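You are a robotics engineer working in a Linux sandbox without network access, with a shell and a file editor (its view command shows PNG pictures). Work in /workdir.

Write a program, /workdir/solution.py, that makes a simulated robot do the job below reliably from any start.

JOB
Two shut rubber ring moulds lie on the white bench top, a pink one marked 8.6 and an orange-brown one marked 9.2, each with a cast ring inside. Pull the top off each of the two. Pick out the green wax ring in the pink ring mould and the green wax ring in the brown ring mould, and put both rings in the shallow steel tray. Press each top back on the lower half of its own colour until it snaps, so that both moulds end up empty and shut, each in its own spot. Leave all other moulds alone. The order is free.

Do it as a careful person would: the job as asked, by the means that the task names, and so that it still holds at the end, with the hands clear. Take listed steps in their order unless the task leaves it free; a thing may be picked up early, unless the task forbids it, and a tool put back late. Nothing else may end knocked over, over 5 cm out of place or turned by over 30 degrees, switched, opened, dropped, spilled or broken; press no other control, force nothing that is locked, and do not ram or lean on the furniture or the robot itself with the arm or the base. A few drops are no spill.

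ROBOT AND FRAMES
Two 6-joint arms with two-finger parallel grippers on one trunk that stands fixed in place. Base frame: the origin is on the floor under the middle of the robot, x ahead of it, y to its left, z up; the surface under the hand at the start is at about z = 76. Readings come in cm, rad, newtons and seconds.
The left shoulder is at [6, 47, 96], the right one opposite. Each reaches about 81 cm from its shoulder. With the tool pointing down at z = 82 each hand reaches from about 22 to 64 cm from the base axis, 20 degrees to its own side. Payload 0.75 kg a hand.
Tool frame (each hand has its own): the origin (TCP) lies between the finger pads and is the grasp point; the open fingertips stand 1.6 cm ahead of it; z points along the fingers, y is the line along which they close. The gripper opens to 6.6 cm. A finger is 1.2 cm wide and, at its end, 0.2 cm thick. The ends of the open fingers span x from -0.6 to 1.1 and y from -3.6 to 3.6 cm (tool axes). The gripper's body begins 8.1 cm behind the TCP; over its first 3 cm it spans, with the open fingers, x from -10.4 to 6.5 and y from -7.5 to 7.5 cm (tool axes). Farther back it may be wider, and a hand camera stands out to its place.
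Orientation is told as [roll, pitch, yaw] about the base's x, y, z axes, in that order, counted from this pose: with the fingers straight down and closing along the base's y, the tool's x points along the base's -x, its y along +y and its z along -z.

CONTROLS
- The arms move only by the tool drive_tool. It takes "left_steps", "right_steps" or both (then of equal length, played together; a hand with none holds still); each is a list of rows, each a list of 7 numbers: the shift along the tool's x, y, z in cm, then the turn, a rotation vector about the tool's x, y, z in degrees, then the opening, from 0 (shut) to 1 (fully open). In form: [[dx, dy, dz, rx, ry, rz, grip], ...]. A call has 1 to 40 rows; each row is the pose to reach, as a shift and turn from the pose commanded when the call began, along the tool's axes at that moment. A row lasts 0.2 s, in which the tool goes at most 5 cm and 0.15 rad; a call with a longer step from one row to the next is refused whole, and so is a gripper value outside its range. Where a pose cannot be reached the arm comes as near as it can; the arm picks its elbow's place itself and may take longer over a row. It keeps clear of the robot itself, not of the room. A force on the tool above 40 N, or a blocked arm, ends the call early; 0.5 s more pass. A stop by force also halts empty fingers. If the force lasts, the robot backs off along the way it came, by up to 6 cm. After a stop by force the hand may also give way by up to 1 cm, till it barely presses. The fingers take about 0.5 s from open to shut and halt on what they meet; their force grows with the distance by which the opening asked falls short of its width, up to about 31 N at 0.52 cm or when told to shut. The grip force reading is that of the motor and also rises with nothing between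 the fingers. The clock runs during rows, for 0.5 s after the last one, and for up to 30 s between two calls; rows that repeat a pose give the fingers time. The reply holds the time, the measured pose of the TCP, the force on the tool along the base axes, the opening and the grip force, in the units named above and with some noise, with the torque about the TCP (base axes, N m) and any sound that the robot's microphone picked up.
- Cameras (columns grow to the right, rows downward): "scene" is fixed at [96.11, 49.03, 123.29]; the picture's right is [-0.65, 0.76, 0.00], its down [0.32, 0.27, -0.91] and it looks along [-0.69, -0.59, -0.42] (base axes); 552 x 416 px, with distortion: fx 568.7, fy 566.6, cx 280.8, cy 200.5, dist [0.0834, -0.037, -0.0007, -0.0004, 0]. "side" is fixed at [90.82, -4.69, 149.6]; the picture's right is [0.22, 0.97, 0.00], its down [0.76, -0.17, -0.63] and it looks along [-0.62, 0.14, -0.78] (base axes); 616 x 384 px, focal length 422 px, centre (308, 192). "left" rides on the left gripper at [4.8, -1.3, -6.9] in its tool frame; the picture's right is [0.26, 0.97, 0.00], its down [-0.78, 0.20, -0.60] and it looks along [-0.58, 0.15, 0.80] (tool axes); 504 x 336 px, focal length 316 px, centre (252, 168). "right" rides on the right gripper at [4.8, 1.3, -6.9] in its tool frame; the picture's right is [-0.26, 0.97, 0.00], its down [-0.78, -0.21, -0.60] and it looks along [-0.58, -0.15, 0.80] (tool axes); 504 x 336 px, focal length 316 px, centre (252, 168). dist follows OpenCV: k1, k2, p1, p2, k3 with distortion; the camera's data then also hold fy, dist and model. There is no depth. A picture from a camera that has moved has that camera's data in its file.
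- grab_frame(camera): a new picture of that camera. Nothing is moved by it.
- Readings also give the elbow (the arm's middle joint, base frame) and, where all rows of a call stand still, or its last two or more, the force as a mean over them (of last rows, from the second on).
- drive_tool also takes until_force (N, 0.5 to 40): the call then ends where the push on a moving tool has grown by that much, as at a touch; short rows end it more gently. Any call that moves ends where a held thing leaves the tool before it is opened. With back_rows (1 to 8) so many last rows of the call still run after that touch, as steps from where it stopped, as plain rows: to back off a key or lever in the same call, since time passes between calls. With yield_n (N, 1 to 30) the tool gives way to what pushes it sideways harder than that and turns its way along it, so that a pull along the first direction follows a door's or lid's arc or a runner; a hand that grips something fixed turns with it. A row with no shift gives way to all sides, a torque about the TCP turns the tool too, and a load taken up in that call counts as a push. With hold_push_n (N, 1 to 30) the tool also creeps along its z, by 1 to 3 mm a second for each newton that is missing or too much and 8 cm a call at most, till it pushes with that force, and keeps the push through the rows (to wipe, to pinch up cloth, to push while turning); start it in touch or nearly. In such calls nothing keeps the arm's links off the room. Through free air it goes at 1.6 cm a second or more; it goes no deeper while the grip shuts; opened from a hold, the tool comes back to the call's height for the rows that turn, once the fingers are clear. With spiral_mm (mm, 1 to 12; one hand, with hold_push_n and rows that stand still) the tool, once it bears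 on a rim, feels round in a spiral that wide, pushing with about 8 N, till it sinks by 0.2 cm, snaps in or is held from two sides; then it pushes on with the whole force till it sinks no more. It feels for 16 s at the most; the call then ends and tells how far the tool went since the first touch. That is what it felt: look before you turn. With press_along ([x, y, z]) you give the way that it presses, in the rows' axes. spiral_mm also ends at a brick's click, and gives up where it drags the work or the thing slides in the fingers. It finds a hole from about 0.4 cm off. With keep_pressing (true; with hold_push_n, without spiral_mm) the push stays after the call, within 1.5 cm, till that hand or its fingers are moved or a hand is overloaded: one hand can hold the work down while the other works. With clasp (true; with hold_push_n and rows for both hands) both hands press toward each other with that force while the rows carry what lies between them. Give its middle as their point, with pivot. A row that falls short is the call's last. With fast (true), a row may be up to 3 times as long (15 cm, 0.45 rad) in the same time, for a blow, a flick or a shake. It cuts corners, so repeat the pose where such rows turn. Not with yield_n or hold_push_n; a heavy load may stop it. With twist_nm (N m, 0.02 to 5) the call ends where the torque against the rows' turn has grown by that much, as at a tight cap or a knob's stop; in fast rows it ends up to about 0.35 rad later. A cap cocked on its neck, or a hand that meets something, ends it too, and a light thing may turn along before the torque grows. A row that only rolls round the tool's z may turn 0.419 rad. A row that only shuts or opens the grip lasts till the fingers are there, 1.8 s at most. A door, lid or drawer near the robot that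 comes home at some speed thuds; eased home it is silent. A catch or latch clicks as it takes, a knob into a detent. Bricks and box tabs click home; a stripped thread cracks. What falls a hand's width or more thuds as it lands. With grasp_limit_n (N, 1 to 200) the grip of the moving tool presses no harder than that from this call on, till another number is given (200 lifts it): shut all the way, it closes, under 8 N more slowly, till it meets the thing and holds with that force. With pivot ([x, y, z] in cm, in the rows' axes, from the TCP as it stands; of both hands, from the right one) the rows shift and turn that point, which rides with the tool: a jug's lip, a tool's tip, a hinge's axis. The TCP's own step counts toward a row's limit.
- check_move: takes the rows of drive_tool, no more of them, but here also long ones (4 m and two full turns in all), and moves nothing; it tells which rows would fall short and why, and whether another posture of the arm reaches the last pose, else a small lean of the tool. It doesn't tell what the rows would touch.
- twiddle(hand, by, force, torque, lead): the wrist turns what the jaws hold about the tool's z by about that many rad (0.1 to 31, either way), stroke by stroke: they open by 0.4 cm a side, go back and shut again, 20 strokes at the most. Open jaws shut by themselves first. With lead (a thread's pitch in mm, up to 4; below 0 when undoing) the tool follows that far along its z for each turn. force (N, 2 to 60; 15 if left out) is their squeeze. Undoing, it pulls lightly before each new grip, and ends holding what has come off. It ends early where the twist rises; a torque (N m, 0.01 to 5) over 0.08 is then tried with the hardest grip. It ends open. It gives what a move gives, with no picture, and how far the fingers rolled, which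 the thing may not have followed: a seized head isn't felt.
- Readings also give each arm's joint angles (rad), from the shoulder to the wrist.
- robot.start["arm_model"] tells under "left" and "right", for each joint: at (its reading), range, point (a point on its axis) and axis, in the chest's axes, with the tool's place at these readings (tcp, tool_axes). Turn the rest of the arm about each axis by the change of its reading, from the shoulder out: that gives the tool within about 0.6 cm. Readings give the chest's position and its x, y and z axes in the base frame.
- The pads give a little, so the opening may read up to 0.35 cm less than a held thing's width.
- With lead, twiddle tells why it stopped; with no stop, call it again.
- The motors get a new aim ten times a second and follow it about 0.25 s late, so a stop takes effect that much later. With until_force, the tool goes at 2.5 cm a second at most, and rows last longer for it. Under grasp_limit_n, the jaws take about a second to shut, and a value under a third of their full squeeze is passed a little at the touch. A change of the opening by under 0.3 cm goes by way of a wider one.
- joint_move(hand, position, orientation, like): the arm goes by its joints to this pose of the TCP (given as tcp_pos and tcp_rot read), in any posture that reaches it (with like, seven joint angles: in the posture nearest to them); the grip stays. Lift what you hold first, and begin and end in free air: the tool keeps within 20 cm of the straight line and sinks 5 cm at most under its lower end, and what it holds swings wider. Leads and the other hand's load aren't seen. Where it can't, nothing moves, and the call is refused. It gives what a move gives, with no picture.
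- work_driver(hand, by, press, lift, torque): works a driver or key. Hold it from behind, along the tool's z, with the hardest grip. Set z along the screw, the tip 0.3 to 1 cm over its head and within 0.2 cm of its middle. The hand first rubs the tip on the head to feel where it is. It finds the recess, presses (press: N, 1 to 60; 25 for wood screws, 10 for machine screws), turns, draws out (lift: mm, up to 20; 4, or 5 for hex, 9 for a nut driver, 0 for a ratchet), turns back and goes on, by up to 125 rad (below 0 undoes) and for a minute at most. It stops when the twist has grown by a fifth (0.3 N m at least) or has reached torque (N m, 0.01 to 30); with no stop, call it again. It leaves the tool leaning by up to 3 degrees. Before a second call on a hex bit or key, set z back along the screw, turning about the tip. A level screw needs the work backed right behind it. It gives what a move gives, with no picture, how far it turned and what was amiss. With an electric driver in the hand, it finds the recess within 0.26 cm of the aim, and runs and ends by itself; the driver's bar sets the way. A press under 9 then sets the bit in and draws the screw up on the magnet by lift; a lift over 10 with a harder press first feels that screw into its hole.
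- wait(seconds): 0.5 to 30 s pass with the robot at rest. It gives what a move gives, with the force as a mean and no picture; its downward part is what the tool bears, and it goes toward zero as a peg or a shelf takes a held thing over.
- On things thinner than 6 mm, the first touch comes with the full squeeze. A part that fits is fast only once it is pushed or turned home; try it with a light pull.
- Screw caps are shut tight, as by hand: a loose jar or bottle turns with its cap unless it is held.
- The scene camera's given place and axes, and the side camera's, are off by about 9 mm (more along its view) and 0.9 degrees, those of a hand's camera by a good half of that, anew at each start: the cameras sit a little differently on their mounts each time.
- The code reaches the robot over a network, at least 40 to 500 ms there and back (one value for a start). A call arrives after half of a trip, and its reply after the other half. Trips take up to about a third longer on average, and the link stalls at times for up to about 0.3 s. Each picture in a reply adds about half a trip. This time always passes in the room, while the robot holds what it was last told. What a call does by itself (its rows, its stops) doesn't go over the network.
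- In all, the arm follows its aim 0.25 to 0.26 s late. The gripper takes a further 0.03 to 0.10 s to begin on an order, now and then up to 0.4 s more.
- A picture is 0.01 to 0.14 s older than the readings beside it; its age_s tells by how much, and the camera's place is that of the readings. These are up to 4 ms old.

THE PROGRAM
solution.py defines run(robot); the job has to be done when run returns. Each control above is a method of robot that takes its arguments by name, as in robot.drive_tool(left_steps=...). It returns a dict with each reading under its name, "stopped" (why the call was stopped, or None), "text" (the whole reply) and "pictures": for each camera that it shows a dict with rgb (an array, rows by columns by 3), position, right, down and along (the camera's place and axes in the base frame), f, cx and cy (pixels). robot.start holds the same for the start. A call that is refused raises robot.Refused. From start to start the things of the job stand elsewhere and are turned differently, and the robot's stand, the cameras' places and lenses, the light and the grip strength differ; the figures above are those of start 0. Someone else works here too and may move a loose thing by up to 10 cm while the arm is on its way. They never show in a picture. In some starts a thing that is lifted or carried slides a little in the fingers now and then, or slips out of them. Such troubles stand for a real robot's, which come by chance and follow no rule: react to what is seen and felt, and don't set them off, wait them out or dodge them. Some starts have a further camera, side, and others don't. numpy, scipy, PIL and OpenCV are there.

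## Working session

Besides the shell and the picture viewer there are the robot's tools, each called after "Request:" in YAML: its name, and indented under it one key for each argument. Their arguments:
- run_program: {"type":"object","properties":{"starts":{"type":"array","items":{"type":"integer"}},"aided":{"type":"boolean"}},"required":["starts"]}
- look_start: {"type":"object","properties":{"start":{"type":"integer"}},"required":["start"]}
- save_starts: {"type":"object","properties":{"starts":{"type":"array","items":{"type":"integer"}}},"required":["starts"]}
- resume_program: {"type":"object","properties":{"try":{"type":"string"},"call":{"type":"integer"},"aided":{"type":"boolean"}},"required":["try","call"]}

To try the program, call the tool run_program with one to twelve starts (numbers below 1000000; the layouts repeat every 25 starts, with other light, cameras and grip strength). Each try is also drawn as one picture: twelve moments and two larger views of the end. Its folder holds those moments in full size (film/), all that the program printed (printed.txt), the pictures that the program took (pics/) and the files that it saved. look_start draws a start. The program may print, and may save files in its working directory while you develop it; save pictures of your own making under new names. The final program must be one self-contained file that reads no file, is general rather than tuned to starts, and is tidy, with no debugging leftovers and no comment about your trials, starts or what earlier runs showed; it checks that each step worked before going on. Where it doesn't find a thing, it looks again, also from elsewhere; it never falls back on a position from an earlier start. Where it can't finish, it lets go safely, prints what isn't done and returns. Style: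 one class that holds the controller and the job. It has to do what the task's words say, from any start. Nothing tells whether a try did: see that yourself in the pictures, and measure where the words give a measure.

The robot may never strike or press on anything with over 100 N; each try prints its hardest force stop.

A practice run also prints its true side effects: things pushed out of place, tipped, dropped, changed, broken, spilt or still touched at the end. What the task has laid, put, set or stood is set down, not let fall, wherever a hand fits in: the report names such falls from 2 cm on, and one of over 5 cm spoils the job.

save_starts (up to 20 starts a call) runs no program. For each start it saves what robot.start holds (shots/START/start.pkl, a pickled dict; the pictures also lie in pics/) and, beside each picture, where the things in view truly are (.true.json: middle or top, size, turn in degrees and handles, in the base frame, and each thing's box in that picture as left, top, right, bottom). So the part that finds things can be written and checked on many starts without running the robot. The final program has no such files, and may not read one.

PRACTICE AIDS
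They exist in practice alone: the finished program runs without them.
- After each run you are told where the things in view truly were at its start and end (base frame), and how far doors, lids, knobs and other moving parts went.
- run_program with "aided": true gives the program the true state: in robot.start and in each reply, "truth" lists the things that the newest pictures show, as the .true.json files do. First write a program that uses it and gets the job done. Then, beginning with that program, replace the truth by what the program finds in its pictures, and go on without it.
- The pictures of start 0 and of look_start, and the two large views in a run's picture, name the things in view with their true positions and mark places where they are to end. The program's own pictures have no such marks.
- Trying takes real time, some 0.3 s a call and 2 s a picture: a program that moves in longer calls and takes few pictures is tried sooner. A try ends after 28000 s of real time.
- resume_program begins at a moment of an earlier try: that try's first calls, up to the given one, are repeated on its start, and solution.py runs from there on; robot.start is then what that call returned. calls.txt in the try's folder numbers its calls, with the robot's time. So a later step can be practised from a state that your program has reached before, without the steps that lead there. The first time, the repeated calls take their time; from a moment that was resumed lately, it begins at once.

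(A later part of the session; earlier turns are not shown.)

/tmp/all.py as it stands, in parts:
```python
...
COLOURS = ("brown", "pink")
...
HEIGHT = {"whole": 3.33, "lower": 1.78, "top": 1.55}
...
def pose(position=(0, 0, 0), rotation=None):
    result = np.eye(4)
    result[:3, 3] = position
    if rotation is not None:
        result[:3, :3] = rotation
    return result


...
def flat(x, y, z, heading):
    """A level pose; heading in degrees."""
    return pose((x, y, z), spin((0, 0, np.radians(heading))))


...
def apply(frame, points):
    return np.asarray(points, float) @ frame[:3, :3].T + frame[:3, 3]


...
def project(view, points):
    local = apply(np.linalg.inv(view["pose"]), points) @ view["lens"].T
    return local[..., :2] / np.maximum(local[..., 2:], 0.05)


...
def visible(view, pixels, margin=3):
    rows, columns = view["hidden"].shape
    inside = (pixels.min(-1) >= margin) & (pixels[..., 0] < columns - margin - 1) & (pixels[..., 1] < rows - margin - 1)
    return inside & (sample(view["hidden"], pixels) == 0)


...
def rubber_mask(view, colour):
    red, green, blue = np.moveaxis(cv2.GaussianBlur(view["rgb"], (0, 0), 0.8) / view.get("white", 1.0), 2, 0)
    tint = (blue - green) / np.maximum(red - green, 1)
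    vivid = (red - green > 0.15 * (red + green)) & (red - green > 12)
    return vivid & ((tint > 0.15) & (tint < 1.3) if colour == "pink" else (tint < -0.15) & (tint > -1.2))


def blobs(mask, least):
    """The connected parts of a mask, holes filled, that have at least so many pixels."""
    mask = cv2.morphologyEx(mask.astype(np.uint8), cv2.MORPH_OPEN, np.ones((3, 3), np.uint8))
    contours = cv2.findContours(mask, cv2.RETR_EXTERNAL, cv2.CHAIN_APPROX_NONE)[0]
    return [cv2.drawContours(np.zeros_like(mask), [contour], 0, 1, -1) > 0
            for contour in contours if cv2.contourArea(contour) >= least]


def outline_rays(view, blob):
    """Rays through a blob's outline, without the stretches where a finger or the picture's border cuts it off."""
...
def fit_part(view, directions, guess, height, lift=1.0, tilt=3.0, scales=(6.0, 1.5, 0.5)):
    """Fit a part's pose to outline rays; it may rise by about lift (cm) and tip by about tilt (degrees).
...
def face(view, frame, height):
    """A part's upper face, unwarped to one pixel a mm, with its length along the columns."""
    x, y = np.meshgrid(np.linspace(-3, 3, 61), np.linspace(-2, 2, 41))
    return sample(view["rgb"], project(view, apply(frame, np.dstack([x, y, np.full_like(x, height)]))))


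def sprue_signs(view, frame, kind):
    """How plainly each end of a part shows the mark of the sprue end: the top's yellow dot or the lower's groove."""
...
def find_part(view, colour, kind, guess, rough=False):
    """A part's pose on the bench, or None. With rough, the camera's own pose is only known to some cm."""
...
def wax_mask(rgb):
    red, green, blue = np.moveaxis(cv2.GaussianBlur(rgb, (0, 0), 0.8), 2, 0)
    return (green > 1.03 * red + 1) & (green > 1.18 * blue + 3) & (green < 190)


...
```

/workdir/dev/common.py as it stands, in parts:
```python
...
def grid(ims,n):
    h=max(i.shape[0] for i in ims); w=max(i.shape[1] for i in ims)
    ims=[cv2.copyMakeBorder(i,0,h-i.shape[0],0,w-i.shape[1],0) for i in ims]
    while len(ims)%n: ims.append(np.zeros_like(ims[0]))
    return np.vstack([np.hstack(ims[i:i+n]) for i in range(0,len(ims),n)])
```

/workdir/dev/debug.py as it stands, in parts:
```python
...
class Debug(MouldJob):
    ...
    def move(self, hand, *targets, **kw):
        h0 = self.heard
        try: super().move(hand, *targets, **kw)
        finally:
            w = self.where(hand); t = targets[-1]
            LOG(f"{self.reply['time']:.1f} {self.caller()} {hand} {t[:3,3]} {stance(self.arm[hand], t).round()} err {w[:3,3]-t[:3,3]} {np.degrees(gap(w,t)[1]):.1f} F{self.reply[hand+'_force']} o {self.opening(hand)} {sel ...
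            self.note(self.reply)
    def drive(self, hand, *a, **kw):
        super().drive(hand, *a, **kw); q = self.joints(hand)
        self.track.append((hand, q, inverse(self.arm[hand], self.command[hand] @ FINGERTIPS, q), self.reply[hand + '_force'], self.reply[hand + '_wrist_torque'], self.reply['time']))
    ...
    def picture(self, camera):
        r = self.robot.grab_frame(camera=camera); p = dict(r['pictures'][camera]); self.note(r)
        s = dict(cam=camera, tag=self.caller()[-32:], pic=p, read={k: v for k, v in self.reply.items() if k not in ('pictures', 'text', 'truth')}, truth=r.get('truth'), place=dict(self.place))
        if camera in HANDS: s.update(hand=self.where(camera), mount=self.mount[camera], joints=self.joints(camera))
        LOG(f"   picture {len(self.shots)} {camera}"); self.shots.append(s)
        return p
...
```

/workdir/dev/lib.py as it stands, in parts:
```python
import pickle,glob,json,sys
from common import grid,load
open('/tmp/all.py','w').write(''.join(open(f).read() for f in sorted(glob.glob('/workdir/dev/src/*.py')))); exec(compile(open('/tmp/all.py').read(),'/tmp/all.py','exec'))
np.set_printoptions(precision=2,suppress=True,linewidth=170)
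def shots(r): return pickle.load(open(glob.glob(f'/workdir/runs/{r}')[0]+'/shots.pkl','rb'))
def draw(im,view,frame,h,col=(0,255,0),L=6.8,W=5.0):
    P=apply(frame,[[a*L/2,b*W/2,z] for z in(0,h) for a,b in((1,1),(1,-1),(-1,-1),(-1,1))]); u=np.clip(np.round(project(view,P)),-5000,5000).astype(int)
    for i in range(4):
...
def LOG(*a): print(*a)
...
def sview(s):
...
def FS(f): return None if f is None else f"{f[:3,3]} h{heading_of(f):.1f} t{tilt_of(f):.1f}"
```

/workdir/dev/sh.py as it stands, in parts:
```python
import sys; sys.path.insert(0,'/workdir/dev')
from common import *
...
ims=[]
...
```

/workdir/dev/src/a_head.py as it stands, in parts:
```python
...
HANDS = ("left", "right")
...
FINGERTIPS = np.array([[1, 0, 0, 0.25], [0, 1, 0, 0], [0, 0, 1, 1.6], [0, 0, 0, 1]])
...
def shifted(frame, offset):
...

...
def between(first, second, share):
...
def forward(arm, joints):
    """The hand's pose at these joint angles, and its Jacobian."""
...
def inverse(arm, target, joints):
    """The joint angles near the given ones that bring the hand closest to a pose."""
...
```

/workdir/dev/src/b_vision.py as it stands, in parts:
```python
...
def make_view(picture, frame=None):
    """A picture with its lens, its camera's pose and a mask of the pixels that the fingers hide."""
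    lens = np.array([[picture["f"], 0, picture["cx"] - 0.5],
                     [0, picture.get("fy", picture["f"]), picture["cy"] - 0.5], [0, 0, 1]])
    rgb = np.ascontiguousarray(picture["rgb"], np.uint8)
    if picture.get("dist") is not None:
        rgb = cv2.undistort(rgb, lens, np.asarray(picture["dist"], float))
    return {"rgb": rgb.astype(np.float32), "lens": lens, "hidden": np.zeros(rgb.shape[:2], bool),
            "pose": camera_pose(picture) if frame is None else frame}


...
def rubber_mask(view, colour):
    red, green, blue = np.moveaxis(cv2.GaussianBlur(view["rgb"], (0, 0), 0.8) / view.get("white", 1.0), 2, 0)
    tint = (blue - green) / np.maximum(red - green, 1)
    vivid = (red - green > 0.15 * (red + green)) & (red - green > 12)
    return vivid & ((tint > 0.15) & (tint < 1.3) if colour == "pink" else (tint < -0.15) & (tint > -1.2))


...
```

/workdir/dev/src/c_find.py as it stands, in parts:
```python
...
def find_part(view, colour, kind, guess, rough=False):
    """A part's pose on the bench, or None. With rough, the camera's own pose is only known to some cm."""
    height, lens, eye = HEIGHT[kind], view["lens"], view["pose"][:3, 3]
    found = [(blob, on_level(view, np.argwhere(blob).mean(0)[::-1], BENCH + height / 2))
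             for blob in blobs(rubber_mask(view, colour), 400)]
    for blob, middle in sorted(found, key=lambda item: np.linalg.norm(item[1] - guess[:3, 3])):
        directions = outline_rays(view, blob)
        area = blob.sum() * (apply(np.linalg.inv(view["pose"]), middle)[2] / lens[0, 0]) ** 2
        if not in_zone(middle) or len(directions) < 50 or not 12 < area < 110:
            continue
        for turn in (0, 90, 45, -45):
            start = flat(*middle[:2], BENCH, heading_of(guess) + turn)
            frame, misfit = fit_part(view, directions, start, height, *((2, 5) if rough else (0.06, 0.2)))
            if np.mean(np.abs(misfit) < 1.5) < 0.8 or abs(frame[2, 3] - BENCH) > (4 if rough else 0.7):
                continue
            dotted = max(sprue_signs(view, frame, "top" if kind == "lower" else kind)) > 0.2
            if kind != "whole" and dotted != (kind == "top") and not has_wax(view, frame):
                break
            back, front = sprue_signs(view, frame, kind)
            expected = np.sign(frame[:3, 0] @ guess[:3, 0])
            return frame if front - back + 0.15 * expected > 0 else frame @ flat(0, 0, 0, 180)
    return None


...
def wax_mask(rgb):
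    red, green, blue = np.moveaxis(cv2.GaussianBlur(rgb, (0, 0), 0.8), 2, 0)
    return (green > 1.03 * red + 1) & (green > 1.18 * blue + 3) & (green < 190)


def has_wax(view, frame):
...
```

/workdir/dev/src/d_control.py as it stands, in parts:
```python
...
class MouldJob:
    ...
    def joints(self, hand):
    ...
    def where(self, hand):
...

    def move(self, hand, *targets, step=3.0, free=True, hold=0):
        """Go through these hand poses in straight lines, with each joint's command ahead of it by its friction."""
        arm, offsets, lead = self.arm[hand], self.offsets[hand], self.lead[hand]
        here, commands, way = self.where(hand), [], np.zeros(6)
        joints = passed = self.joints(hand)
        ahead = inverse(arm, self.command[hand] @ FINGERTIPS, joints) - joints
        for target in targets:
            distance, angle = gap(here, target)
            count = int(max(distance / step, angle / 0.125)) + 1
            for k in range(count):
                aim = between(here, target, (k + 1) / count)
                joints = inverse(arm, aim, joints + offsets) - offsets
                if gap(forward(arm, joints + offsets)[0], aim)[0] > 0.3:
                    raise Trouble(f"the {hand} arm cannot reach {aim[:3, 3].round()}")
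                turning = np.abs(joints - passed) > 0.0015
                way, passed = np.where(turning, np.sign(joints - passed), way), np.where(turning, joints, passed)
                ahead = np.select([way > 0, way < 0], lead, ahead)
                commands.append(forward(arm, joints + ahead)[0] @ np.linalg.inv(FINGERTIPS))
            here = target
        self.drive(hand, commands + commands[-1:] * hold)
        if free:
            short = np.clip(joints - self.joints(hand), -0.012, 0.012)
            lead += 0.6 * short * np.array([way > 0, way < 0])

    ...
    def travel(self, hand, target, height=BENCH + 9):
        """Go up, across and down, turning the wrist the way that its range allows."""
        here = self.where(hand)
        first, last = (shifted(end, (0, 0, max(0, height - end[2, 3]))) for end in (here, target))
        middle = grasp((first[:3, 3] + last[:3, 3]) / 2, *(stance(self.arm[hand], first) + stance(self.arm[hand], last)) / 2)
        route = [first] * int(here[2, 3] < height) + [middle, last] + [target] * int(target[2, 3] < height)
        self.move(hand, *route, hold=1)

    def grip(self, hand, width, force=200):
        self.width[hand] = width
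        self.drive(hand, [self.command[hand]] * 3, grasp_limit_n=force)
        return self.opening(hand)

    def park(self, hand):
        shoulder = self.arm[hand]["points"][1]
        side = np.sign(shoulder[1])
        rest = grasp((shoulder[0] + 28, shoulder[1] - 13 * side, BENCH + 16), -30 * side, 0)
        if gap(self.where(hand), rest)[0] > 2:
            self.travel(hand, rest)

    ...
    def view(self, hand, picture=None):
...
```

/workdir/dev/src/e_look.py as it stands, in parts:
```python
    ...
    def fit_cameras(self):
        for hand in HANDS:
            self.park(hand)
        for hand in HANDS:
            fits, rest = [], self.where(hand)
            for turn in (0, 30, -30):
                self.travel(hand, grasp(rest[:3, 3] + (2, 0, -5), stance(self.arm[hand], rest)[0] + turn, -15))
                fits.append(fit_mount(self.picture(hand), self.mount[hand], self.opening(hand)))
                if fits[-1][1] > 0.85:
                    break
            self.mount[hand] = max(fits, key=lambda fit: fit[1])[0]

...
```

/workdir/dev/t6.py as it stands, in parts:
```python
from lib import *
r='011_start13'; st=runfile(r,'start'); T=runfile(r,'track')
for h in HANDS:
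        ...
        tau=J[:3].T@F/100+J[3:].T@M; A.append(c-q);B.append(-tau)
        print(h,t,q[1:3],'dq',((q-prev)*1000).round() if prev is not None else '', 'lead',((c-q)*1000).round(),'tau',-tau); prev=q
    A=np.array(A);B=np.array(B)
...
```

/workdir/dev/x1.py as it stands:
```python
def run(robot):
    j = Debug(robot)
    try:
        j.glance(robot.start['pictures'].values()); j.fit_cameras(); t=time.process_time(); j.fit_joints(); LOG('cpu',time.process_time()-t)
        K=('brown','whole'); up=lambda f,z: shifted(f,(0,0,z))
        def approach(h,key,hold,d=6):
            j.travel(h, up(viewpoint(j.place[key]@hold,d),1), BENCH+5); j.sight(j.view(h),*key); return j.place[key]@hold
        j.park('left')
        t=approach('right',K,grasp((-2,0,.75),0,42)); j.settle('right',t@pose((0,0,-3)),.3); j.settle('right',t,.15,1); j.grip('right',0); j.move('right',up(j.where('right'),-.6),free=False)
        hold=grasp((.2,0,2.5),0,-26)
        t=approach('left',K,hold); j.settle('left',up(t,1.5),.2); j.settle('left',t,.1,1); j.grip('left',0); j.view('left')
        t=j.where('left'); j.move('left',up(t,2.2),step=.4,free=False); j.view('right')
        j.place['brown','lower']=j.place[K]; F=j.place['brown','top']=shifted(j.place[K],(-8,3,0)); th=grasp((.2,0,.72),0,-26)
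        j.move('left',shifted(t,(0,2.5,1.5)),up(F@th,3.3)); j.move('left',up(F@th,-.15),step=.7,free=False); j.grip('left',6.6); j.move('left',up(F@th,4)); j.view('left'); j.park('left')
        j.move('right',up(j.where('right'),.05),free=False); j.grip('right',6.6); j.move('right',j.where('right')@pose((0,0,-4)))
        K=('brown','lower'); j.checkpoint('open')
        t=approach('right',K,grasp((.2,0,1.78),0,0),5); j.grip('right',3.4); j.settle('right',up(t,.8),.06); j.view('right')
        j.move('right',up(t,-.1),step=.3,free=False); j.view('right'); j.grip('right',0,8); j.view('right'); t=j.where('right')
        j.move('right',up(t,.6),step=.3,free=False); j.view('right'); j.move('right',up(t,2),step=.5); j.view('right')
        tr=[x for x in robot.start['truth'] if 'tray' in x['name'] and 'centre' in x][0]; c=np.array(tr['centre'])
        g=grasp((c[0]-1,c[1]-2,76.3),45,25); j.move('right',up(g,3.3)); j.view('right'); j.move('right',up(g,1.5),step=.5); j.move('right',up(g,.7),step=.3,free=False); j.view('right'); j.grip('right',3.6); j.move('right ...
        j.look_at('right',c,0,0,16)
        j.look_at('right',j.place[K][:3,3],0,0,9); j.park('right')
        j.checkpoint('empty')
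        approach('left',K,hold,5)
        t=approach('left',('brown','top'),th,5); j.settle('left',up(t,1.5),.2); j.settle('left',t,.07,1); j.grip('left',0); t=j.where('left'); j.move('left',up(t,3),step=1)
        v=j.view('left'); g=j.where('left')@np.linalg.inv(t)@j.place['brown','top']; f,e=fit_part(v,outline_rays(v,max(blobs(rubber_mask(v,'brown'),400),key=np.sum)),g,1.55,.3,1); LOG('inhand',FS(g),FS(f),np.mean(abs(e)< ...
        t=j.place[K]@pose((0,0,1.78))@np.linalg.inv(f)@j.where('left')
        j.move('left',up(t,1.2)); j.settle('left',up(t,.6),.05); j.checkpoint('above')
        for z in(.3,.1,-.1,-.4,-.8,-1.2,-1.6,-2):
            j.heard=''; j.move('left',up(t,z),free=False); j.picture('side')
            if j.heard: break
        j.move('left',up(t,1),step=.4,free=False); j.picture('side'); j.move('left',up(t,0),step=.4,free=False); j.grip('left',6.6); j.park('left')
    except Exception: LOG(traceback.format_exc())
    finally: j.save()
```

```bash
cd /workdir && python3 dev/sh.py 011_start13 "[16,17,19,23,24,25,26,27]" 4 0.9; cd dev; cat > t7.py <<'E'
from lib import *
S=shots('011_start13'); ims=[]
P={'lower':flat(40.1,.4,76,89),'top':flat(32.2,3.2,76,90)}
for i in(16,17,26,27):
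    v=sview(S[i]); B=blobs(rubber_mask(v,'brown'),400)
    for k,g in P.items():
        u=project(v,apply(g,(0,0,1))); 
        if not visible(v,u[None])[0]: continue
        b=min(B,key=lambda b:np.linalg.norm(np.argwhere(b).mean(0)[::-1]-u)); d=outline_rays(v,b); f,e=fit_part(v,d,g,HEIGHT[k],.06,.2)
        print(i,k,FS(f),len(d),np.mean(abs(e)<1.5),np.array(sprue_signs(v,f,'top')),np.array(sprue_signs(v,f,'lower')),wax_mask(face(v,f,1.78)).sum())
for i in range(2,14):
    v=sview(S[i])
    for c in COLOURS:
        f=find_part(v,c,'whole',S[13]['place'][c,'whole'],True)
        if f is not None: print(i,c,np.array(sprue_signs(v,f,'whole')),np.array(sprue_signs(v,f@pose((0,0,1.55)),'lower')))
E
python3 t7.py
```

```text
28
16 top [32.09  3.23 75.86] h89.6 t0.1 277 0.9855595667870036 [0.03 0.37] [0.08 0.13] 0
17 lower [40.08  0.28 76.12] h89.0 t0.1 135 0.9851851851851852 [0.26 0.65] [0.   0.75] 0
26 top [32.02  3.25 75.93] h89.6 t0.2 306 1.0 [0.03 0.34] [ 0.07 -0.06] 0
27 top [31.97  3.15 75.93] h89.4 t0.0 216 0.9398148148148148 [0.01 0.33] [ 0.06 -0.04] 0
2 pink [-0.   0.5] [ 0.1  -0.03]
3 brown [0.02 0.35] [0.06 0.  ]
3 pink [0.05 0.51] [ 0.1 -0. ]
4 brown [0.25 0.44] [-0.17 -7.62]
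4 pink [0.05 0.46] [ 0.1 -0. ]
5 pink [0.05 0.52] [ 0.13 -0.06]
6 brown [0.01 0.34] [ 0.06 -0.  ]
7 brown [0.02 0.34] [ 0.06 -0.  ]
7 pink [0.4  0.65] [0.   0.01]
8 brown [0.02 0.34] [0.07 0.  ]
9 brown [0.02 0.35] [0.02 0.01]
9 pink [0.21 0.32] [-0.04 -0.  ]
10 brown [0.03 0.37] [0.06 0.01]
10 pink [0.01 0.38] [0.05 0.  ]
11 brown [0.   0.31] [ 0.   -0.01]
11 pink [0.03 0.51] [0.05 0.03]
12 brown [0.02 0.26] [ 0.06 -0.01]
12 pink [0.01 0.17] [-0.03 -0.03]
13 brown [0.04 0.29] [0.07 0.09]
13 pink [-0.01  0.07] [-0.   -0.01]
```

View /workdir/view/s.png

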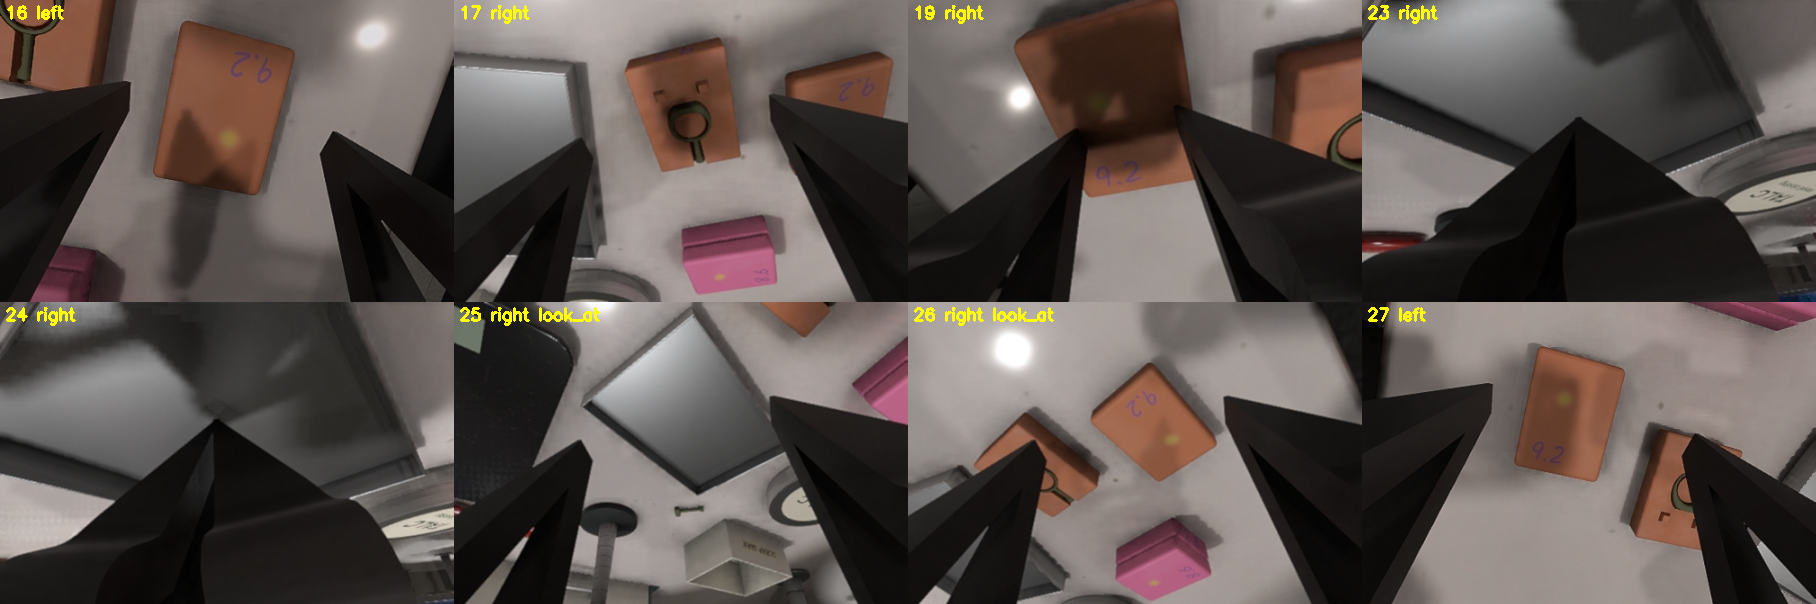

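```bash
cd /workdir/dev; cat > t8.py <<'E'
from lib import *
S=shots('011_start13'); S7=shots('007_start7'); ims=[]
for s in(S[16],S[17],S[19],S[26],S[25],S7[18],S7[19],S7[20]):
    rgb=s['pic']['rgb'].astype(np.float32); px=rgb.reshape(-1,3); m=(px.min(1)>70)&(px.max(1)<235)&(px.max(1)<1.3*px.min(1)); w=np.median(px[m]/px[m].mean(1)[:,None],0); print(w)
    r,g,b=np.moveaxis(cv2.GaussianBlur(rgb/w,(0,0),.8),2,0)
    a=(g-r)/(g+r+10); c=(g-b)/(g+b+10)
    o=np.dstack([a*0+128,128+c*500,128+a*1000]).clip(0,255).astype(np.uint8)
    k=(a>-.02)&(c>.07); print('  n',k.sum(),np.percentile(a[k],[10,50,90]),np.percentile(c[k],[10,50,90]),np.percentile(g[k],[10,50,90]))
    im=(rgb/w)[:,:,::-1].clip(0,255).astype(np.uint8); im[k]=(0,255,0); ims+=[im]
cv2.imwrite('../view/a.png',grid(ims,4))
E
python3 t8.py
```

```text
[1.06 0.99 0.95]
  n 960 [-0.01  0.02  0.03] [0.12 0.13 0.16] [39.19 64.21 72.86]
[1.05 0.99 0.97]
  n 407 [-0.01  0.01  0.02] [0.12 0.15 0.19] [23.34 46.46 60.97]
[1.05 0.99 0.96]
  n 525 [-0.01  0.01  0.03] [0.09 0.12 0.15] [20.6  65.23 76.27]
[1.04 0.99 0.97]
  n 116 [-0.01  0.02  0.06] [0.07 0.08 0.13] [ 4.3   5.65 66.01]
[1.04 0.99 0.97]
  n 120 [-0.    0.01  0.03] [0.07 0.08 0.13] [ 5.2  58.08 84.29]
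[1.03 1.   0.97]
  n 371 [-0.01  0.01  0.02] [0.13 0.14 0.18] [28.14 58.62 88.86]
[1.03 1.   0.97]
  n 485 [-0.02  0.01  0.02] [0.13 0.17 0.19] [23.83 33.26 68.46]
[1.03 1.   0.97]
  n 1042 [-0.01  0.02  0.03] [0.13 0.14 0.15] [44.55 60.53 86.76]
```

View /workdir/view/a.png

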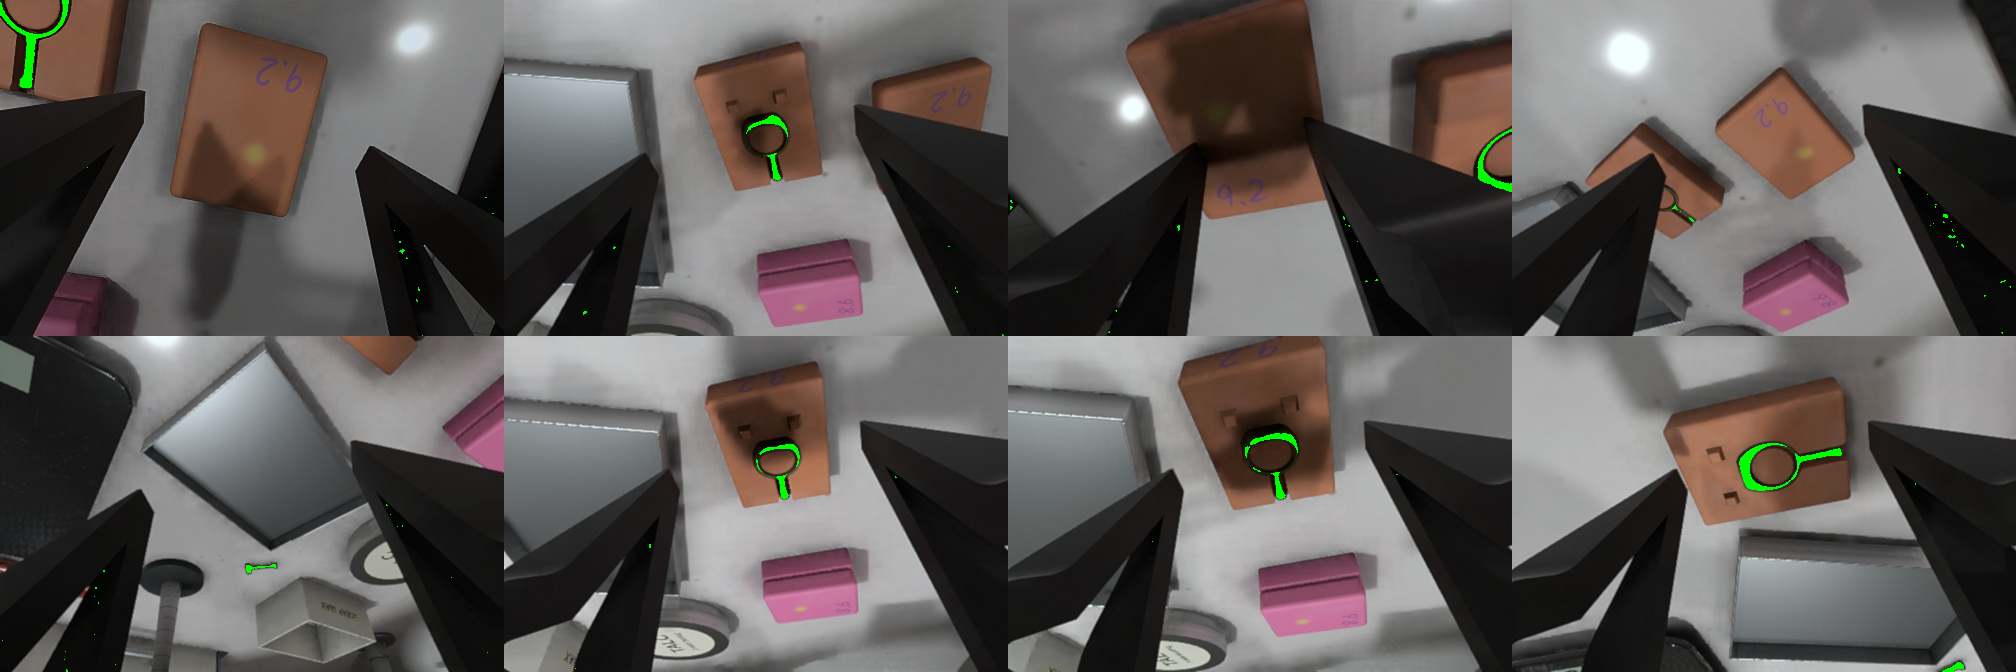

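```bash
cd /workdir && python3 - <<'E'
p='dev/src/b_vision.py'; s=open(p).read()
s=s.replace('''    return {"rgb": rgb.astype(np.float32), "lens"''','''    pixels = rgb[::4, ::4].reshape(-1, 3).astype(np.float32)
    grey = pixels[(pixels.min(1) > 50) & (pixels.max(1) < 235) & (pixels.max(1) < 1.3 * pixels.min(1))]
    white = np.median(grey / grey.mean(1, keepdims=True), 0) if len(grey) > 200 else 1
    return {"rgb": rgb.astype(np.float32) / white, "lens"''')
s=s.replace('"""A picture with its lens','"""A white-balanced picture with its lens').replace(' / view.get("white", 1.0)','')
open(p,'w').write(s)
p='dev/src/c_find.py'; s=open(p).read()
s=s.replace("(green > 1.03 * red + 1) & (green > 1.18 * blue + 3) & (green < 190)","(green > 0.93 * red) & (green > 1.1 * blue + 3) & (green < 190)")
s=s.replace('''            dotted = max(sprue_signs(view, frame, "top" if kind == "lower" else kind)) > 0.2
            if kind != "whole" and dotted != (kind == "top") and not has_wax(view, frame):
''','''            dotted = max(sprue_signs(view, frame, "top")) > 0.2 and not has_wax(view, frame)
            if kind != "whole" and dotted != (kind == "top"):
''')
open(p,'w').write(s)
p='dev/src/d_control.py'; s=open(p).read()
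s=s.replace("step=3.0, free=True, hold=0):","step=3.0, free=True, hold=0, push=0):")
s=s.replace('''                commands.append(forward(arm, joints + ahead)[0] @ np.linalg.inv(FINGERTIPS))
''','''                commands.append(self.aim(hand, joints + ahead, push))
''').replace("aim = between(here","waypoint = between(here").replace("inverse(arm, aim,","inverse(arm, waypoint,").replace("[0], aim)[0]","[0], waypoint)[0]").replace("{aim[:3","{waypoint[:3")
s=s.replace('''    def drive(self''','''    def aim(self, hand, joints, push=0):
        """The tool pose to command for these joint angles, with so many newtons straight down on top."""
        torques = -push * forward(self.arm[hand], joints)[1][2] / 100
        return forward(self.arm[hand], joints + torques / STIFFNESS)[0] @ np.linalg.inv(FINGERTIPS)

    def drive(self''')
s=s.replace('''    def grip(self, hand, width, force=200):
        self.width[hand] = width
        self.drive(hand, [self.command[hand]] * 3, grasp_limit_n=force)
''','''    def stay(self, hand, push=0, **options):
        """Rest where the hand is, with no strain on the joints but that of a push."""
        self.drive(hand, [self.aim(hand, self.joints(hand) + self.lead[hand].mean(0), push)] * 3, **options)

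    def grip(self, hand, width, force=200, push=0):
        self.width[hand] = width
        self.stay(hand, push, grasp_limit_n=force)
''')
s=s.replace("self.move(hand, *route, hold=1)","self.move(hand, *route, hold=3)")
s=s.replace('''    def park(self''','''    def reset(self, hand, target):
        """Give a hand a pose outright, so that its commanded pose is known."""
        tool = target @ np.linalg.inv(FINGERTIPS)
        angles = Rotation.from_matrix(tool[:3, :3] @ np.diag([-1.0, 1.0, -1.0])).as_euler("xyz")
        self.reply = self.robot.joint_move(hand=hand, position=tool[:3, 3].tolist(), orientation=angles.tolist(),
                                           like=self.reply[hand + "_joint angles"])
        self.command[hand] = tool

    def park(self''')
open(p,'w').write(s)
p='dev/src/a_head.py'; s=open(p).read()
s=s.replace('BENCH =','STIFFNESS = np.array([100, 265, 227, 30, 37, 10])\nBENCH =',1)
open(p,'w').write(s)
p='dev/src/e_look.py'; s=open(p).read()
s=s.replace('''        for hand in HANDS:
            self.park(hand)
''','''        for hand in HANDS:
            self.reset(hand, shifted(self.where(hand), (0, 0, 1)))
            self.park(hand)
''',1)
open(p,'w').write(s)
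p='dev/x1.py'; s=open(p).read()
s=s.replace("j.move('right',up(j.where('right'),-.6),free=False)","j.grip('right',0,200,10)").replace("j.move('right',up(j.where('right'),.05),free=False);","j.stay('right');")
s=s.replace('''        for z in(.3,.1,-.1,-.4,-.8,-1.2,-1.6,-2):
            j.heard=''; j.move('left',up(t,z),free=False); j.picture('side')
            if j.heard: break
''','''        j.heard=''
        for z in(.4,.2,0,-.1):
            j.move('left',up(t,z),free=False); j.picture('side')
        for f in(6,10,14,18,22,26,30):
            if j.heard: break
            j.grip('left',0,200,f); j.picture('side')
''')
open(p,'w').write(s)
E
cat dev/src/*.py dev/debug.py dev/x1.py > solution.py
```

```text
(no output)
```

Request:
run_program:
  starts: [13]
  aided: true

```text
start 13: the program ran to its end; ended at 115 s after 79 calls; force stops 0; side effects: none; picture: runs/012_start13/film.png
truly, at the start (base frame, cm): ring mould middle [40.0, 14.0, 77.0], turned -90.0 degrees; steel ring tray top [53.2, 2.3, 76.3], turned 71.0 degrees; ring mould middle [40.0, 0.0, 77.0], turned 0.0 degrees; talc tin lid middle [54.5, 20.0, 77.8], turned -90.0 degrees; talc tin middle [54.5, 20.0, 77.1], turned -90.0 degrees; mould top middle [40.0, 14.0, 78.5], turned -90.0 degrees; mould top middle [40.0, 0.0, 78.5], turned 0.0 degrees; scrap wax tub middle [70.0, 21.0, 78.7], turned -95.0 degrees; wax offcut middle [72.3, 23.3, 76.7], turned 80.0 degrees; wax offcut middle [65.2, 9.7, 76.4], turned -50.0 degrees; steel ring tray middle [53.2, 2.3, 76.8], turned 71.0 degrees; bench scale tare button middle [53.4, -22.5, 77.9], slid to -0.0 (shut 0.0, open 0.2); mould top middle [64.4, 63.7, 78.6], turned -79.0 degrees; ring mould middle [64.4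, 63.7, 77.0], turned -79.0 degrees; talc pouch middle [32.4, 70.4, 77.8]
truly, at the end (base frame, cm): ring mould middle [40.0, 14.0, 77.0], turned -90.0 degrees; steel ring tray top [53.2, 2.3, 76.3], turned 71.0 degrees; ring mould middle [39.6, 0.5, 77.0], turned 2.0 degrees; wax ring middle [39.5, 1.5, 77.6], turned 2.0 degrees; mould top middle [32.0, 2.8, 76.8], turned 1.0 degrees; mould top middle [40.0, 14.0, 78.5], turned -90.0 degrees; steel ring tray middle [53.2, 2.3, 76.8], turned 71.0 degrees; talc tin lid middle [54.5, 20.0, 77.8], turned -90.0 degrees; talc tin middle [54.5, 20.0, 77.1], turned -90.0 degrees; bench scale tare button middle [53.4, -22.5, 77.9], slid to -0.0 (shut 0.0, open 0.2); wax offcut middle [65.2, 9.7, 76.4], turned -50.0 degrees; bench scale middle [62.0, -17.0, 76.9], turned -90.0 degrees; ring size mandrel middle [72.0, 2.0, 83.7], turned -90.0 degrees; scrap wax tub middle [70.0, 21.0, 78.7], turned -95.0 degrees; rubber stamp middle [54.0, -34.0, 79.6], turned -84.0 degrees; talc pouch middle [32.4, 70.4, 77.8]
truly, parts that move: bench scale tare button slides from 0 (shut) to 2 (open) mm: -0 at the start, -0 to -0 on the way, -0 at the end
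```

```bash
cd /workdir && sed -n '/^calib/,$p' runs/012*/log.txt | tr -s ' ' | cut -c1-200
```

```text
calib 10 0.08120667749307886 {'left': array([ 1.04, 0.47, -0.58, -1.59, -0.96, -1.88]), 'right': array([-1.73, -0.26, -0.05, 2.81, 2.47, 0.04])} {'brown': (array([40.03, -0.17, 76. ]), np.float64(89.4
cpu 1.172398598
59.0 travel right [39.95 -7.85 79.58] [89. 42.] err [0.13 0.03 0.36] 0.6 F[1.9, 1.9, 5.4] o 6.61 
 picture 12 right
 sight brown whole [39.99 -0.25 75.95] h89.1 t0.3
60.4 settle right [39.92 -4.24 78.94] [89. 42.] err [-0.15 -0.04 -0.03] 0.2 F[-9.6, -8.7, 5.5] o 6.61 
61.9 settle right [39.96 -2.24 76.71] [89. 42.] err [0.03 0.08 0.01] 0.6 F[-7.6, -9.9, 6.8] o 6.61 
63.2 grip right (0,) -> 4.96 gf 33.1 at [39.98 -2.13 76.71] pop
 T ring mould [40.1, 0.0, 77.0] yaw 0.0 tilt 0 z [76.0, 78.1]
 T mould top [40.1, 0.0, 78.5] yaw 0.0 tilt 0 z [77.8, 79.3]
64.5 grip right (0, 200, 10) -> 4.96 gf 32.8 at [39.98 -2.15 76.67] 
 T ring mould [40.1, 0.0, 77.0] yaw 0.0 tilt 0 z [76.0, 78.0]
 T mould top [40.1, 0.0, 78.5] yaw 0.0 tilt 0 z [77.7, 79.3]
70.0 travel left [39.96 -0.45 85.4 ] [ 89. -26.] err [ 0.07 0.02 -0.03] 0.4 F[-11.8, 13.9, 1.9] o 6.61 
 T mould top [40.0, 0.0, 78.5] yaw 0.0 tilt 0 z [77.7, 79.3]
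 picture 13 left
 sight brown whole [40.13 -0.16 75.87] h89.8 t0.0
71.4 settle left [40.13 0.04 79.87] [ 90. -26.] err [ 0.32 0.3 -0.05] 0.5 F[3.3, -3.6, 5.1] o 6.61 
72.3 settle left [40.13 0.04 79.87] [ 90. -26.] err [ 0. 0.13 -0.22] 0.3 F[-3.5, 3.5, 4.5] o 6.61 
73.2 settle left [40.13 0.04 79.87] [ 90. -26.] err [-0.07 0.03 -0.19] 0.4 F[-13.1, 13.6, 1.6] o 6.61 
74.2 settle left [40.13 0.04 79.87] [ 90. -26.] err [-0.1 0.04 -0.19] 0.6 F[6.9, -5.4, -2.4] o 6.61 
 T ring mould [40.0, -0.1, 77.0] yaw 0.0 tilt 0 z [76.0, 78.0]
 T mould top [40.0, -0.1, 78.5] yaw 0.0 tilt 0 z [77.7, 79.3]
75.1 settle left [40.13 0.04 79.87] [ 90. -26.] err [-0.11 0.1 -0.34] 0.3 F[12.5, -12.1, -3.3] o 6.61 
76.2 settle left [40.13 0.04 78.37] [ 90. -26.] err [ 0.26 0.13 -0.1 ] 0.3 F[-8.9, 9.0, 3.7] o 6.61 
77.1 settle left [40.13 0.04 78.37] [ 90. -26.] err [-0.06 0.02 -0.31] 0.3 F[13.1, -12.6, -4.1] o 6.61 
78.0 settle left [40.13 0.04 78.37] [ 90. -26.] err [-0.2 0.15 -0.46] 0.4 F[2.0, -2.4, -5.4] o 6.61 
78.9 settle left [40.13 0.04 78.37] [ 90. -26.] err [-0.23 0.11 -0.3 ] 0.8 F[-1.5, 1.7, -6.7] o 6.61 
79.8 settle left [40.13 0.04 78.37] [ 90. -26.] err [-0.14 0.06 -0.21] 0.6 F[-2.9, 2.4, -6.6] o 6.61 
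81.5 grip left (0,) -> 4.94 gf 33.2 at [40.04 0.05 78.21] 
 T ring mould [40.0, -0.1, 77.0] yaw 0.0 tilt 0 z [76.0, 78.1]
 picture 14 left
83.7 left [40.04 0.05 80.41] [ 90. -26.] err [-0.16 0.11 -0.48] 0.7 F[0.1, 0.4, -9.5] o 4.94 
 T ring mould [39.9, 0.0, 77.0] yaw 0.0 tilt 0 z [76.0, 78.0]
 T mould top [39.8, 0.0, 80.3] yaw 0.0 tilt 1 z [79.4, 81.1]
 T wax ring [39.9, 1.1, 77.6] yaw 0.0 tilt 4 z [76.9, 78.3]
 T mould top [39.8, 0.0, 80.3] yaw 0.0 tilt 1 z [79.5, 81.2]
 picture 15 right
85.4 left [32.13 3.04 79.89] [ 90. -26.] err [-0.1 -0.24 0.09] 0.2 F[10.8, -12.7, -6.7] o 4.94 
 T mould top [31.9, 2.6, 80.3] yaw 0.0 tilt 1 z [79.5, 81.1]
87.3 left [32.13 3.04 76.44] [ 90. -26.] err [ 0.01 -0.08 0.08] 0.4 F[1.4, -1.8, 5.4] o 4.94 
 T mould top [32.0, 2.8, 76.8] yaw 1.0 tilt 0 z [76.1, 77.6]
88.6 grip left (6.6,) -> 6.54 gf 0.0 at [32.16 2.98 76.5 ] 
 T mould top [32.0, 2.8, 76.8] yaw 1.0 tilt 0 z [76.0, 77.5]
89.7 left [32.13 3.04 80.59] [ 90. -26.] err [-0.02 0.11 -0.16] 0.2 F[-3.1, 1.3, -8.4] o 6.54 
 picture 16 left
95.9 park/travel left [34.03 33.99 92. ] [-30. 0.] err [0.16 0.09 0.45] 1.2 F[11.8, -6.5, 0.5] o 6.54 
98.5 grip right (6.6,) -> 6.56 gf 0.0 at [39.72 -2.14 76.72] 
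 T ring mould [39.8, 0.0, 77.0] yaw 0.0 tilt 0 z [76.0, 78.0]
 T wax ring [39.8, 1.1, 77.6] yaw 0.0 tilt 4 z [76.9, 78.3]
99.6 right [39.69 -4.81 79.7 ] [89. 42.] err [-0.16 0. -0.34] 0.5 F[10.1, 10.4, -8.3] o 6.56 
CHECKPOINT open 99.6
102.3 travel right [40.12 -2.46 82.95] [90. -0.] err [-0.19 -0.27 -0.16] 0.4 F[-15.4, -21.2, 0.7] o 6.56 
 picture 17 right
 sight brown lower [39.79 -0.18 76.06] h90.0 t0.0
103.8 grip right (3.4,) -> 3.34 gf 0.0 at [39.91 -2.68 82.83] 
104.9 settle right [39.79 0.02 78.64] [90. -0.] err [-0.37 -0.32 -0.25] 0.8 F[-14.8, -23.6, 1.3] o 3.34 
105.8 settle right [39.79 0.02 78.64] [90. -0.] err [-0.12 -0.26 -0.32] 0.7 F[-17.3, -23.4, 1.4] o 3.34 
106.8 settle right [39.79 0.02 78.64] [90. -0.] err [0.3 0.44 0.43] 1.0 F[-4.9, -7.4, -3.9] o 3.34 
107.7 settle right [39.79 0.02 78.64] [90. -0.] err [ 0.14 0.06 -0.08] 0.3 F[0.9, 2.8, -3.8] o 3.34 
108.8 settle right [39.79 0.02 78.64] [90. -0.] err [-0.23 -0.44 -0.43] 1.2 F[7.0, 9.2, -5.7] o 3.34 
 picture 18 right
110.4 right [39.79 0.02 77.74] [90. -0.] err [-0.1 0.19 0. ] 0.4 F[-14.9, -22.7, 6.0] o 3.35 
 T ring mould [39.8, 0.1, 77.0] yaw 0.0 tilt 0 z [76.0, 78.0]
 T wax ring [39.8, 1.2, 77.6] yaw 0.0 tilt 4 z [76.9, 78.3]
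 picture 19 right
111.9 grip right (0, 8) -> 2.24 gf 9.4 at [39.71 0.23 77.86] 
 T ring mould [39.8, 0.1, 77.0] yaw 1.0 tilt 0 z [76.0, 78.0]
 T wax ring [39.8, 1.3, 77.6] yaw 0.0 tilt 4 z [76.9, 78.3]
 picture 20 right
113.3 right [39.71 0.23 78.46] [90. 0.] err [-0.25 -0.21 -0.47] 0.7 F[-0.1, -1.7, -8.7] o 2.23 
 T ring mould [39.5, 0.3, 77.0] yaw 2.0 tilt 0 z [76.0, 78.0]
 T wax ring [39.5, 1.5, 77.7] yaw 0.0 tilt 7 z [76.9, 78.5]
 T ring mould [39.5, 0.4, 77.0] yaw 2.0 tilt 0 z [76.0, 78.1]
 T wax ring [39.5, 1.5, 77.7] yaw 1.0 tilt 9 z [76.9, 78.6]
 picture 21 right
115.0 right [39.71 0.23 79.86] [90. 0.] err [-0.21 -0.16 -1.1 ] 0.7 F[4.7, 8.9, 0.8] o 1.14 stopped in row 4 (right hand): the held thing left the tool; the commanded pose is now the measured one
 T ring mould [39.6, 0.5, 77.0] yaw 2.0 tilt 0 z [76.0, 78.0]
 T wax ring [39.5, 1.5, 77.6] yaw 2.0 tilt 4 z [76.9, 78.3]
Traceback (most recent call last):
 File "solution.py", line 683, in run
 j.move('right',up(t,.6),step=.3,free=False); j.view('right'); j.move('right',up(t,2),step=.5); j.view('right')
 ~~~~~~^^^^^^^^^^^^^^^^^^^^^^^^^
 File "solution.py", line 641, in move
 try: super().move(hand, *targets, **kw)
 ~~~~~~~~~~~~^^^^^^^^^^^^^^^^^^^^^^
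 File "solution.py", line 492, in move
 self.drive(hand, commands + commands[-1:] * hold)
 ~~~~~~~~~~^^^^^^^^^^^^^^^^^^^^^^^^^^^^^^^^^^^^^^^
 File "solution.py", line 647, in drive
 super().drive(hand, *a, **kw); q = self.joints(hand)
 ~~~~~~~~~~~~~^^^^^^^^^^^^^^^^
 File "solution.py", line 471, in drive
 raise Trouble(f"the {hand} arm was stopped: {self.reply['stopped']}")
<run_path>.Trouble: the right arm was stopped: stopped in row 4 (right hand): the held thing left the tool; the commanded pose is now the measured one
```

```bash
cd /workdir/dev && sed -i "s/r='011_start13'/r=sys.argv[1]/; s/,'tau',-tau); prev/,'tau',-(J[:3,:3].T@F\/100).round(1)); prev/" t6.py && python3 t6.py 012_start13 | tr -s ' ' | tr -d '.' | cut -c1-150 | sed 's/\[ /[/g'; cd ..; python3 dev/sh.py 012_start13 "[18,19,20,21]" 2 1.3
```

```text
left 34 [-007 208] dq lead [5 -27 -2 -5 1 1] tau [02 07 49]
left 97 [026 189] dq [-8 326 -189 -33 146 9] lead [-2 -6 -8 -1 -0 -0] tau [-0 -13 -5 ]
left 176 [068 108] dq [332 417 -815 30 477 88] lead [1 -6 -16 3 8 -3] tau [05 -28 -69]
left 216 [049 152] dq [-81 -182 439 1 -604 -1488] lead [-2 -41 3 2 -5 -5] tau [-0 12 63]
left 256 [011 227] dq [94 -384 749 3 -816 1477] lead [2 -28 1 -6 -8 4] tau [05 -0 44]
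left 296 [048 153] dq [75 370 -741 -1 816 1494] lead [-3 -7 -9 1 -1 0] tau [01 -09 -4 ]
left 340 [07 111] dq [85 221 -419 -6 194 -1489] lead [3 -4 -17 -2 5 -3] tau [02 -35 -75]
left 376 [-007 208] dq [-484 -769 970 1 -207 -75] lead [-13 -29 1 3 7 -16] tau [-02 01 46]
left 700 [065 132] dq [372 717 -760 430 -245 2279] lead [4 -5 -16 -2 -3 8] tau [-08 -08 -49]
left 714 [073 137] dq [-14 80 54 48 -117 -72] lead [-2 -5 -0 5 -4 2] tau [03 37 33]
left 723 [073 137] dq [5 1 5 6 -5 11] lead [5 -6 -6 1 1 7] tau [-04 18 -02]
left 732 [073 137] dq [2 3 -8 -3 10 4] lead [5 -10 -13 -3 1 5] tau [-14 -21 -6 ]
left 742 [073 137] dq [1 -1 1 -1 -1 -10] lead [4 -33 1 -2 -8 5] tau [13 0 22]
left 751 [073 137] dq [1 -1 7 -2 -10 5] lead [2 -34 -5 0 0 8] tau [16 09 49]
left 762 [076 136] dq [-8 31 -10 19 -14 -19] lead [1 -11 -5 1 -10 2] tau [-1 -01 -32]
left 771 [076 137] dq [6 -1 10 2 -11 1] lead [4 -39 -0 -1 -3 2] tau [18 09 51]
left 780 [076 138] dq [1 -1 5 -3 0 -1] lead [3 -41 -6 -3 6 2] tau [01 -25 -06]
left 789 [076 137] dq [1 0 -8 -6 12 6] lead [1 -44 -7 3 -4 -3] tau [-01 -42 -29]
left 798 [076 137] dq [-1 -0 -2 1 -2 2] lead [-3 -46 -4 7 -11 -5] tau [-05 -44 -34]
left 815 [076 137] dq [-0 1 -3 0 2 0] lead [1 -27 -1 1 -6 2] tau [-08 -17 -29]
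left 837 [073 136] dq [2 -32 -8 -27 46 38] lead [-0 -53 -7 3 -4 -1] tau [02 -54 -32]
left 854 [053 176] dq [94 -204 396 93 -228 -52] lead [-2 -45 5 12 -7 -5] tau [14 -07 44]
left 873 [06 176] dq [-6 76 9 91 -68 -99] lead [-2 -7 4 5 -7 -6] tau [01 32 25]
left 886 [06 176] dq [-0 0 0 -0 -1 -3] lead [-0 -27 -3 3 -3 2] tau [-03 -23 -24]
left 897 [051 176] dq [-1 -90 -3 -91 82 96] lead [1 -46 -13 -9 4 11] tau [-1 -47 -37]
left 959 [-009 209] dq [-483 -603 326 -533 564 -2162] lead [-1 -29 1 -1 -2 -5] tau [-03 06 47]
left 0 [1597 005] 06678418402414644
left 1 [6512 069] 17319975022318252
left 2 [53403 22 ] 20959635085231616
left 3 [-673 008] 02657126334679925
left 4 [-7808 -024] 22691577132103187
left 5 [009 -001] 005181827975662011
right 76 [-007 208] dq lead [-4 -26 2 -1 -10 -10] tau [-04 07 48]
right 122 [025 189] dq [-13 318 -183 -22 137 -12] lead [-2 0 -11 -2 3 2] tau [-02 -09 -44]
right 147 [-006 208] dq [16 -314 182 23 -145 16] lead [-1 -28 3 5 -4 -5] tau [-0 05 47]
right 409 [065 113] dq [509 716 -951 5 247 77] lead [5 -4 -18 -1 10 -1] tau [02 -33 -69]
right 445 [074 119] dq [218 86 59 -360 -256 1335] lead [5 -5 -15 -6 8 6] tau [16 -24 -61]
right 477 [044 176] dq [-204 -294 579 348 -604 -1320] lead [-4 -41 0 14 -6 -15] tau [-09 -06 45]
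right 517 [096 069] dq [-161 518 -1078 178 981 -1591] lead [-1 -6 -14 1 6 1] tau [-11 -3 -55]
right 557 [085 096] dq [273 -110 273 -170 -504 1580] lead [3 -21 -5 1 -9 1] tau [03 -2 -45]
right 590 [058 181] dq [-408 -272 853 1151 -429 -1904] lead [-3 -3 -3 3 -1 2] tau [01 32 26]
right 604 [065 171] dq [69 70 -99 -32 -30 96] lead [3 -5 -14 -7 -5 11] tau [-13 06 -33]
right 619 [074 163] dq [31 88 -84 15 -20 20] lead [5 -9 -5 11 -12 -8] tau [-01 13 -26]
right 632 [074 163] dq [0 1 -1 -0 -0 1] lead [0 -22 -3 3 -1 -1] tau [07 -0 04]
right 645 [074 163] dq [1 -0 0 -3 -3 6] lead [0 -0 9 -17 -3 -6] tau [08 48 46]
right 972 [073 164] dq [4 -5 10 14 -4 -17] lead [-0 -20 -8 -12 1 15] tau [08 16 32]
right 985 [073 164] dq [-0 1 -2 -8 3 9] lead [1 -22 -2 10 -4 -9] tau [1 01 14]
right 996 [063 173] dq [-41 -105 91 -45 34 10] lead [-6 -41 -1 2 10 -1] tau [09 -19 3 ]
right 1023 [087 092] dq [219 245 -811 -1137 775 1123] lead [5 2 -32 -3 18 6] tau [02 -31 -72]
right 1038 [088 091] dq [0 2 -6 2 5 1] lead [-0 -22 -2 2 -2 1] tau [-03 34 45]
right 1049 [103 077] dq [33 148 -137 -5 -3 37] lead [3 5 -38 -2 16 1] tau [08 -42 -75]
right 1058 [104 076] dq [-2 10 -18 -2 6 -1] lead [-4 -1 -27 0 11 -1] tau [-04 -44 -78]
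right 1068 [104 073] dq [-0 2 -29 4 -2 -3] lead [-4 -43 -1 7 -11 0] tau [01 -38 -36]
right 1077 [103 075] dq [-1 -2 22 -0 -7 1] lead [-2 -44 2 -4 -5 3] tau [-05 -17 -04]
right 1088 [103 076] dq [3 -1 13 -7 12 4] lead [3 -45 -10 2 8 -0] tau [03 -12 16]
right 1104 [105 075] dq [1 16 -17 11 -19 1] lead [1 -6 -5 3 -14 -5] tau [04 -15 -59]
right 1119 [105 074] dq [-0 -0 -3 -0 4 2] lead [-0 -22 -9 4 -2 -1] tau [08 25 38]
right 1133 [105 075] dq [-0 -5 5 4 12 -0] lead [-0 -47 -28 0 11 -0] tau [05 -54 -3 ]
right 0 [4102 011] 06347354350131668
right 1 [2807 -021] 21877617311027664
right 2 [25639 124] 2813234231813789
right 3 [2952 -012] 028938880686023377
right 4 [-834 -093] 26814069017587636
right 5 [117 -001] 007353196218859477
22
```

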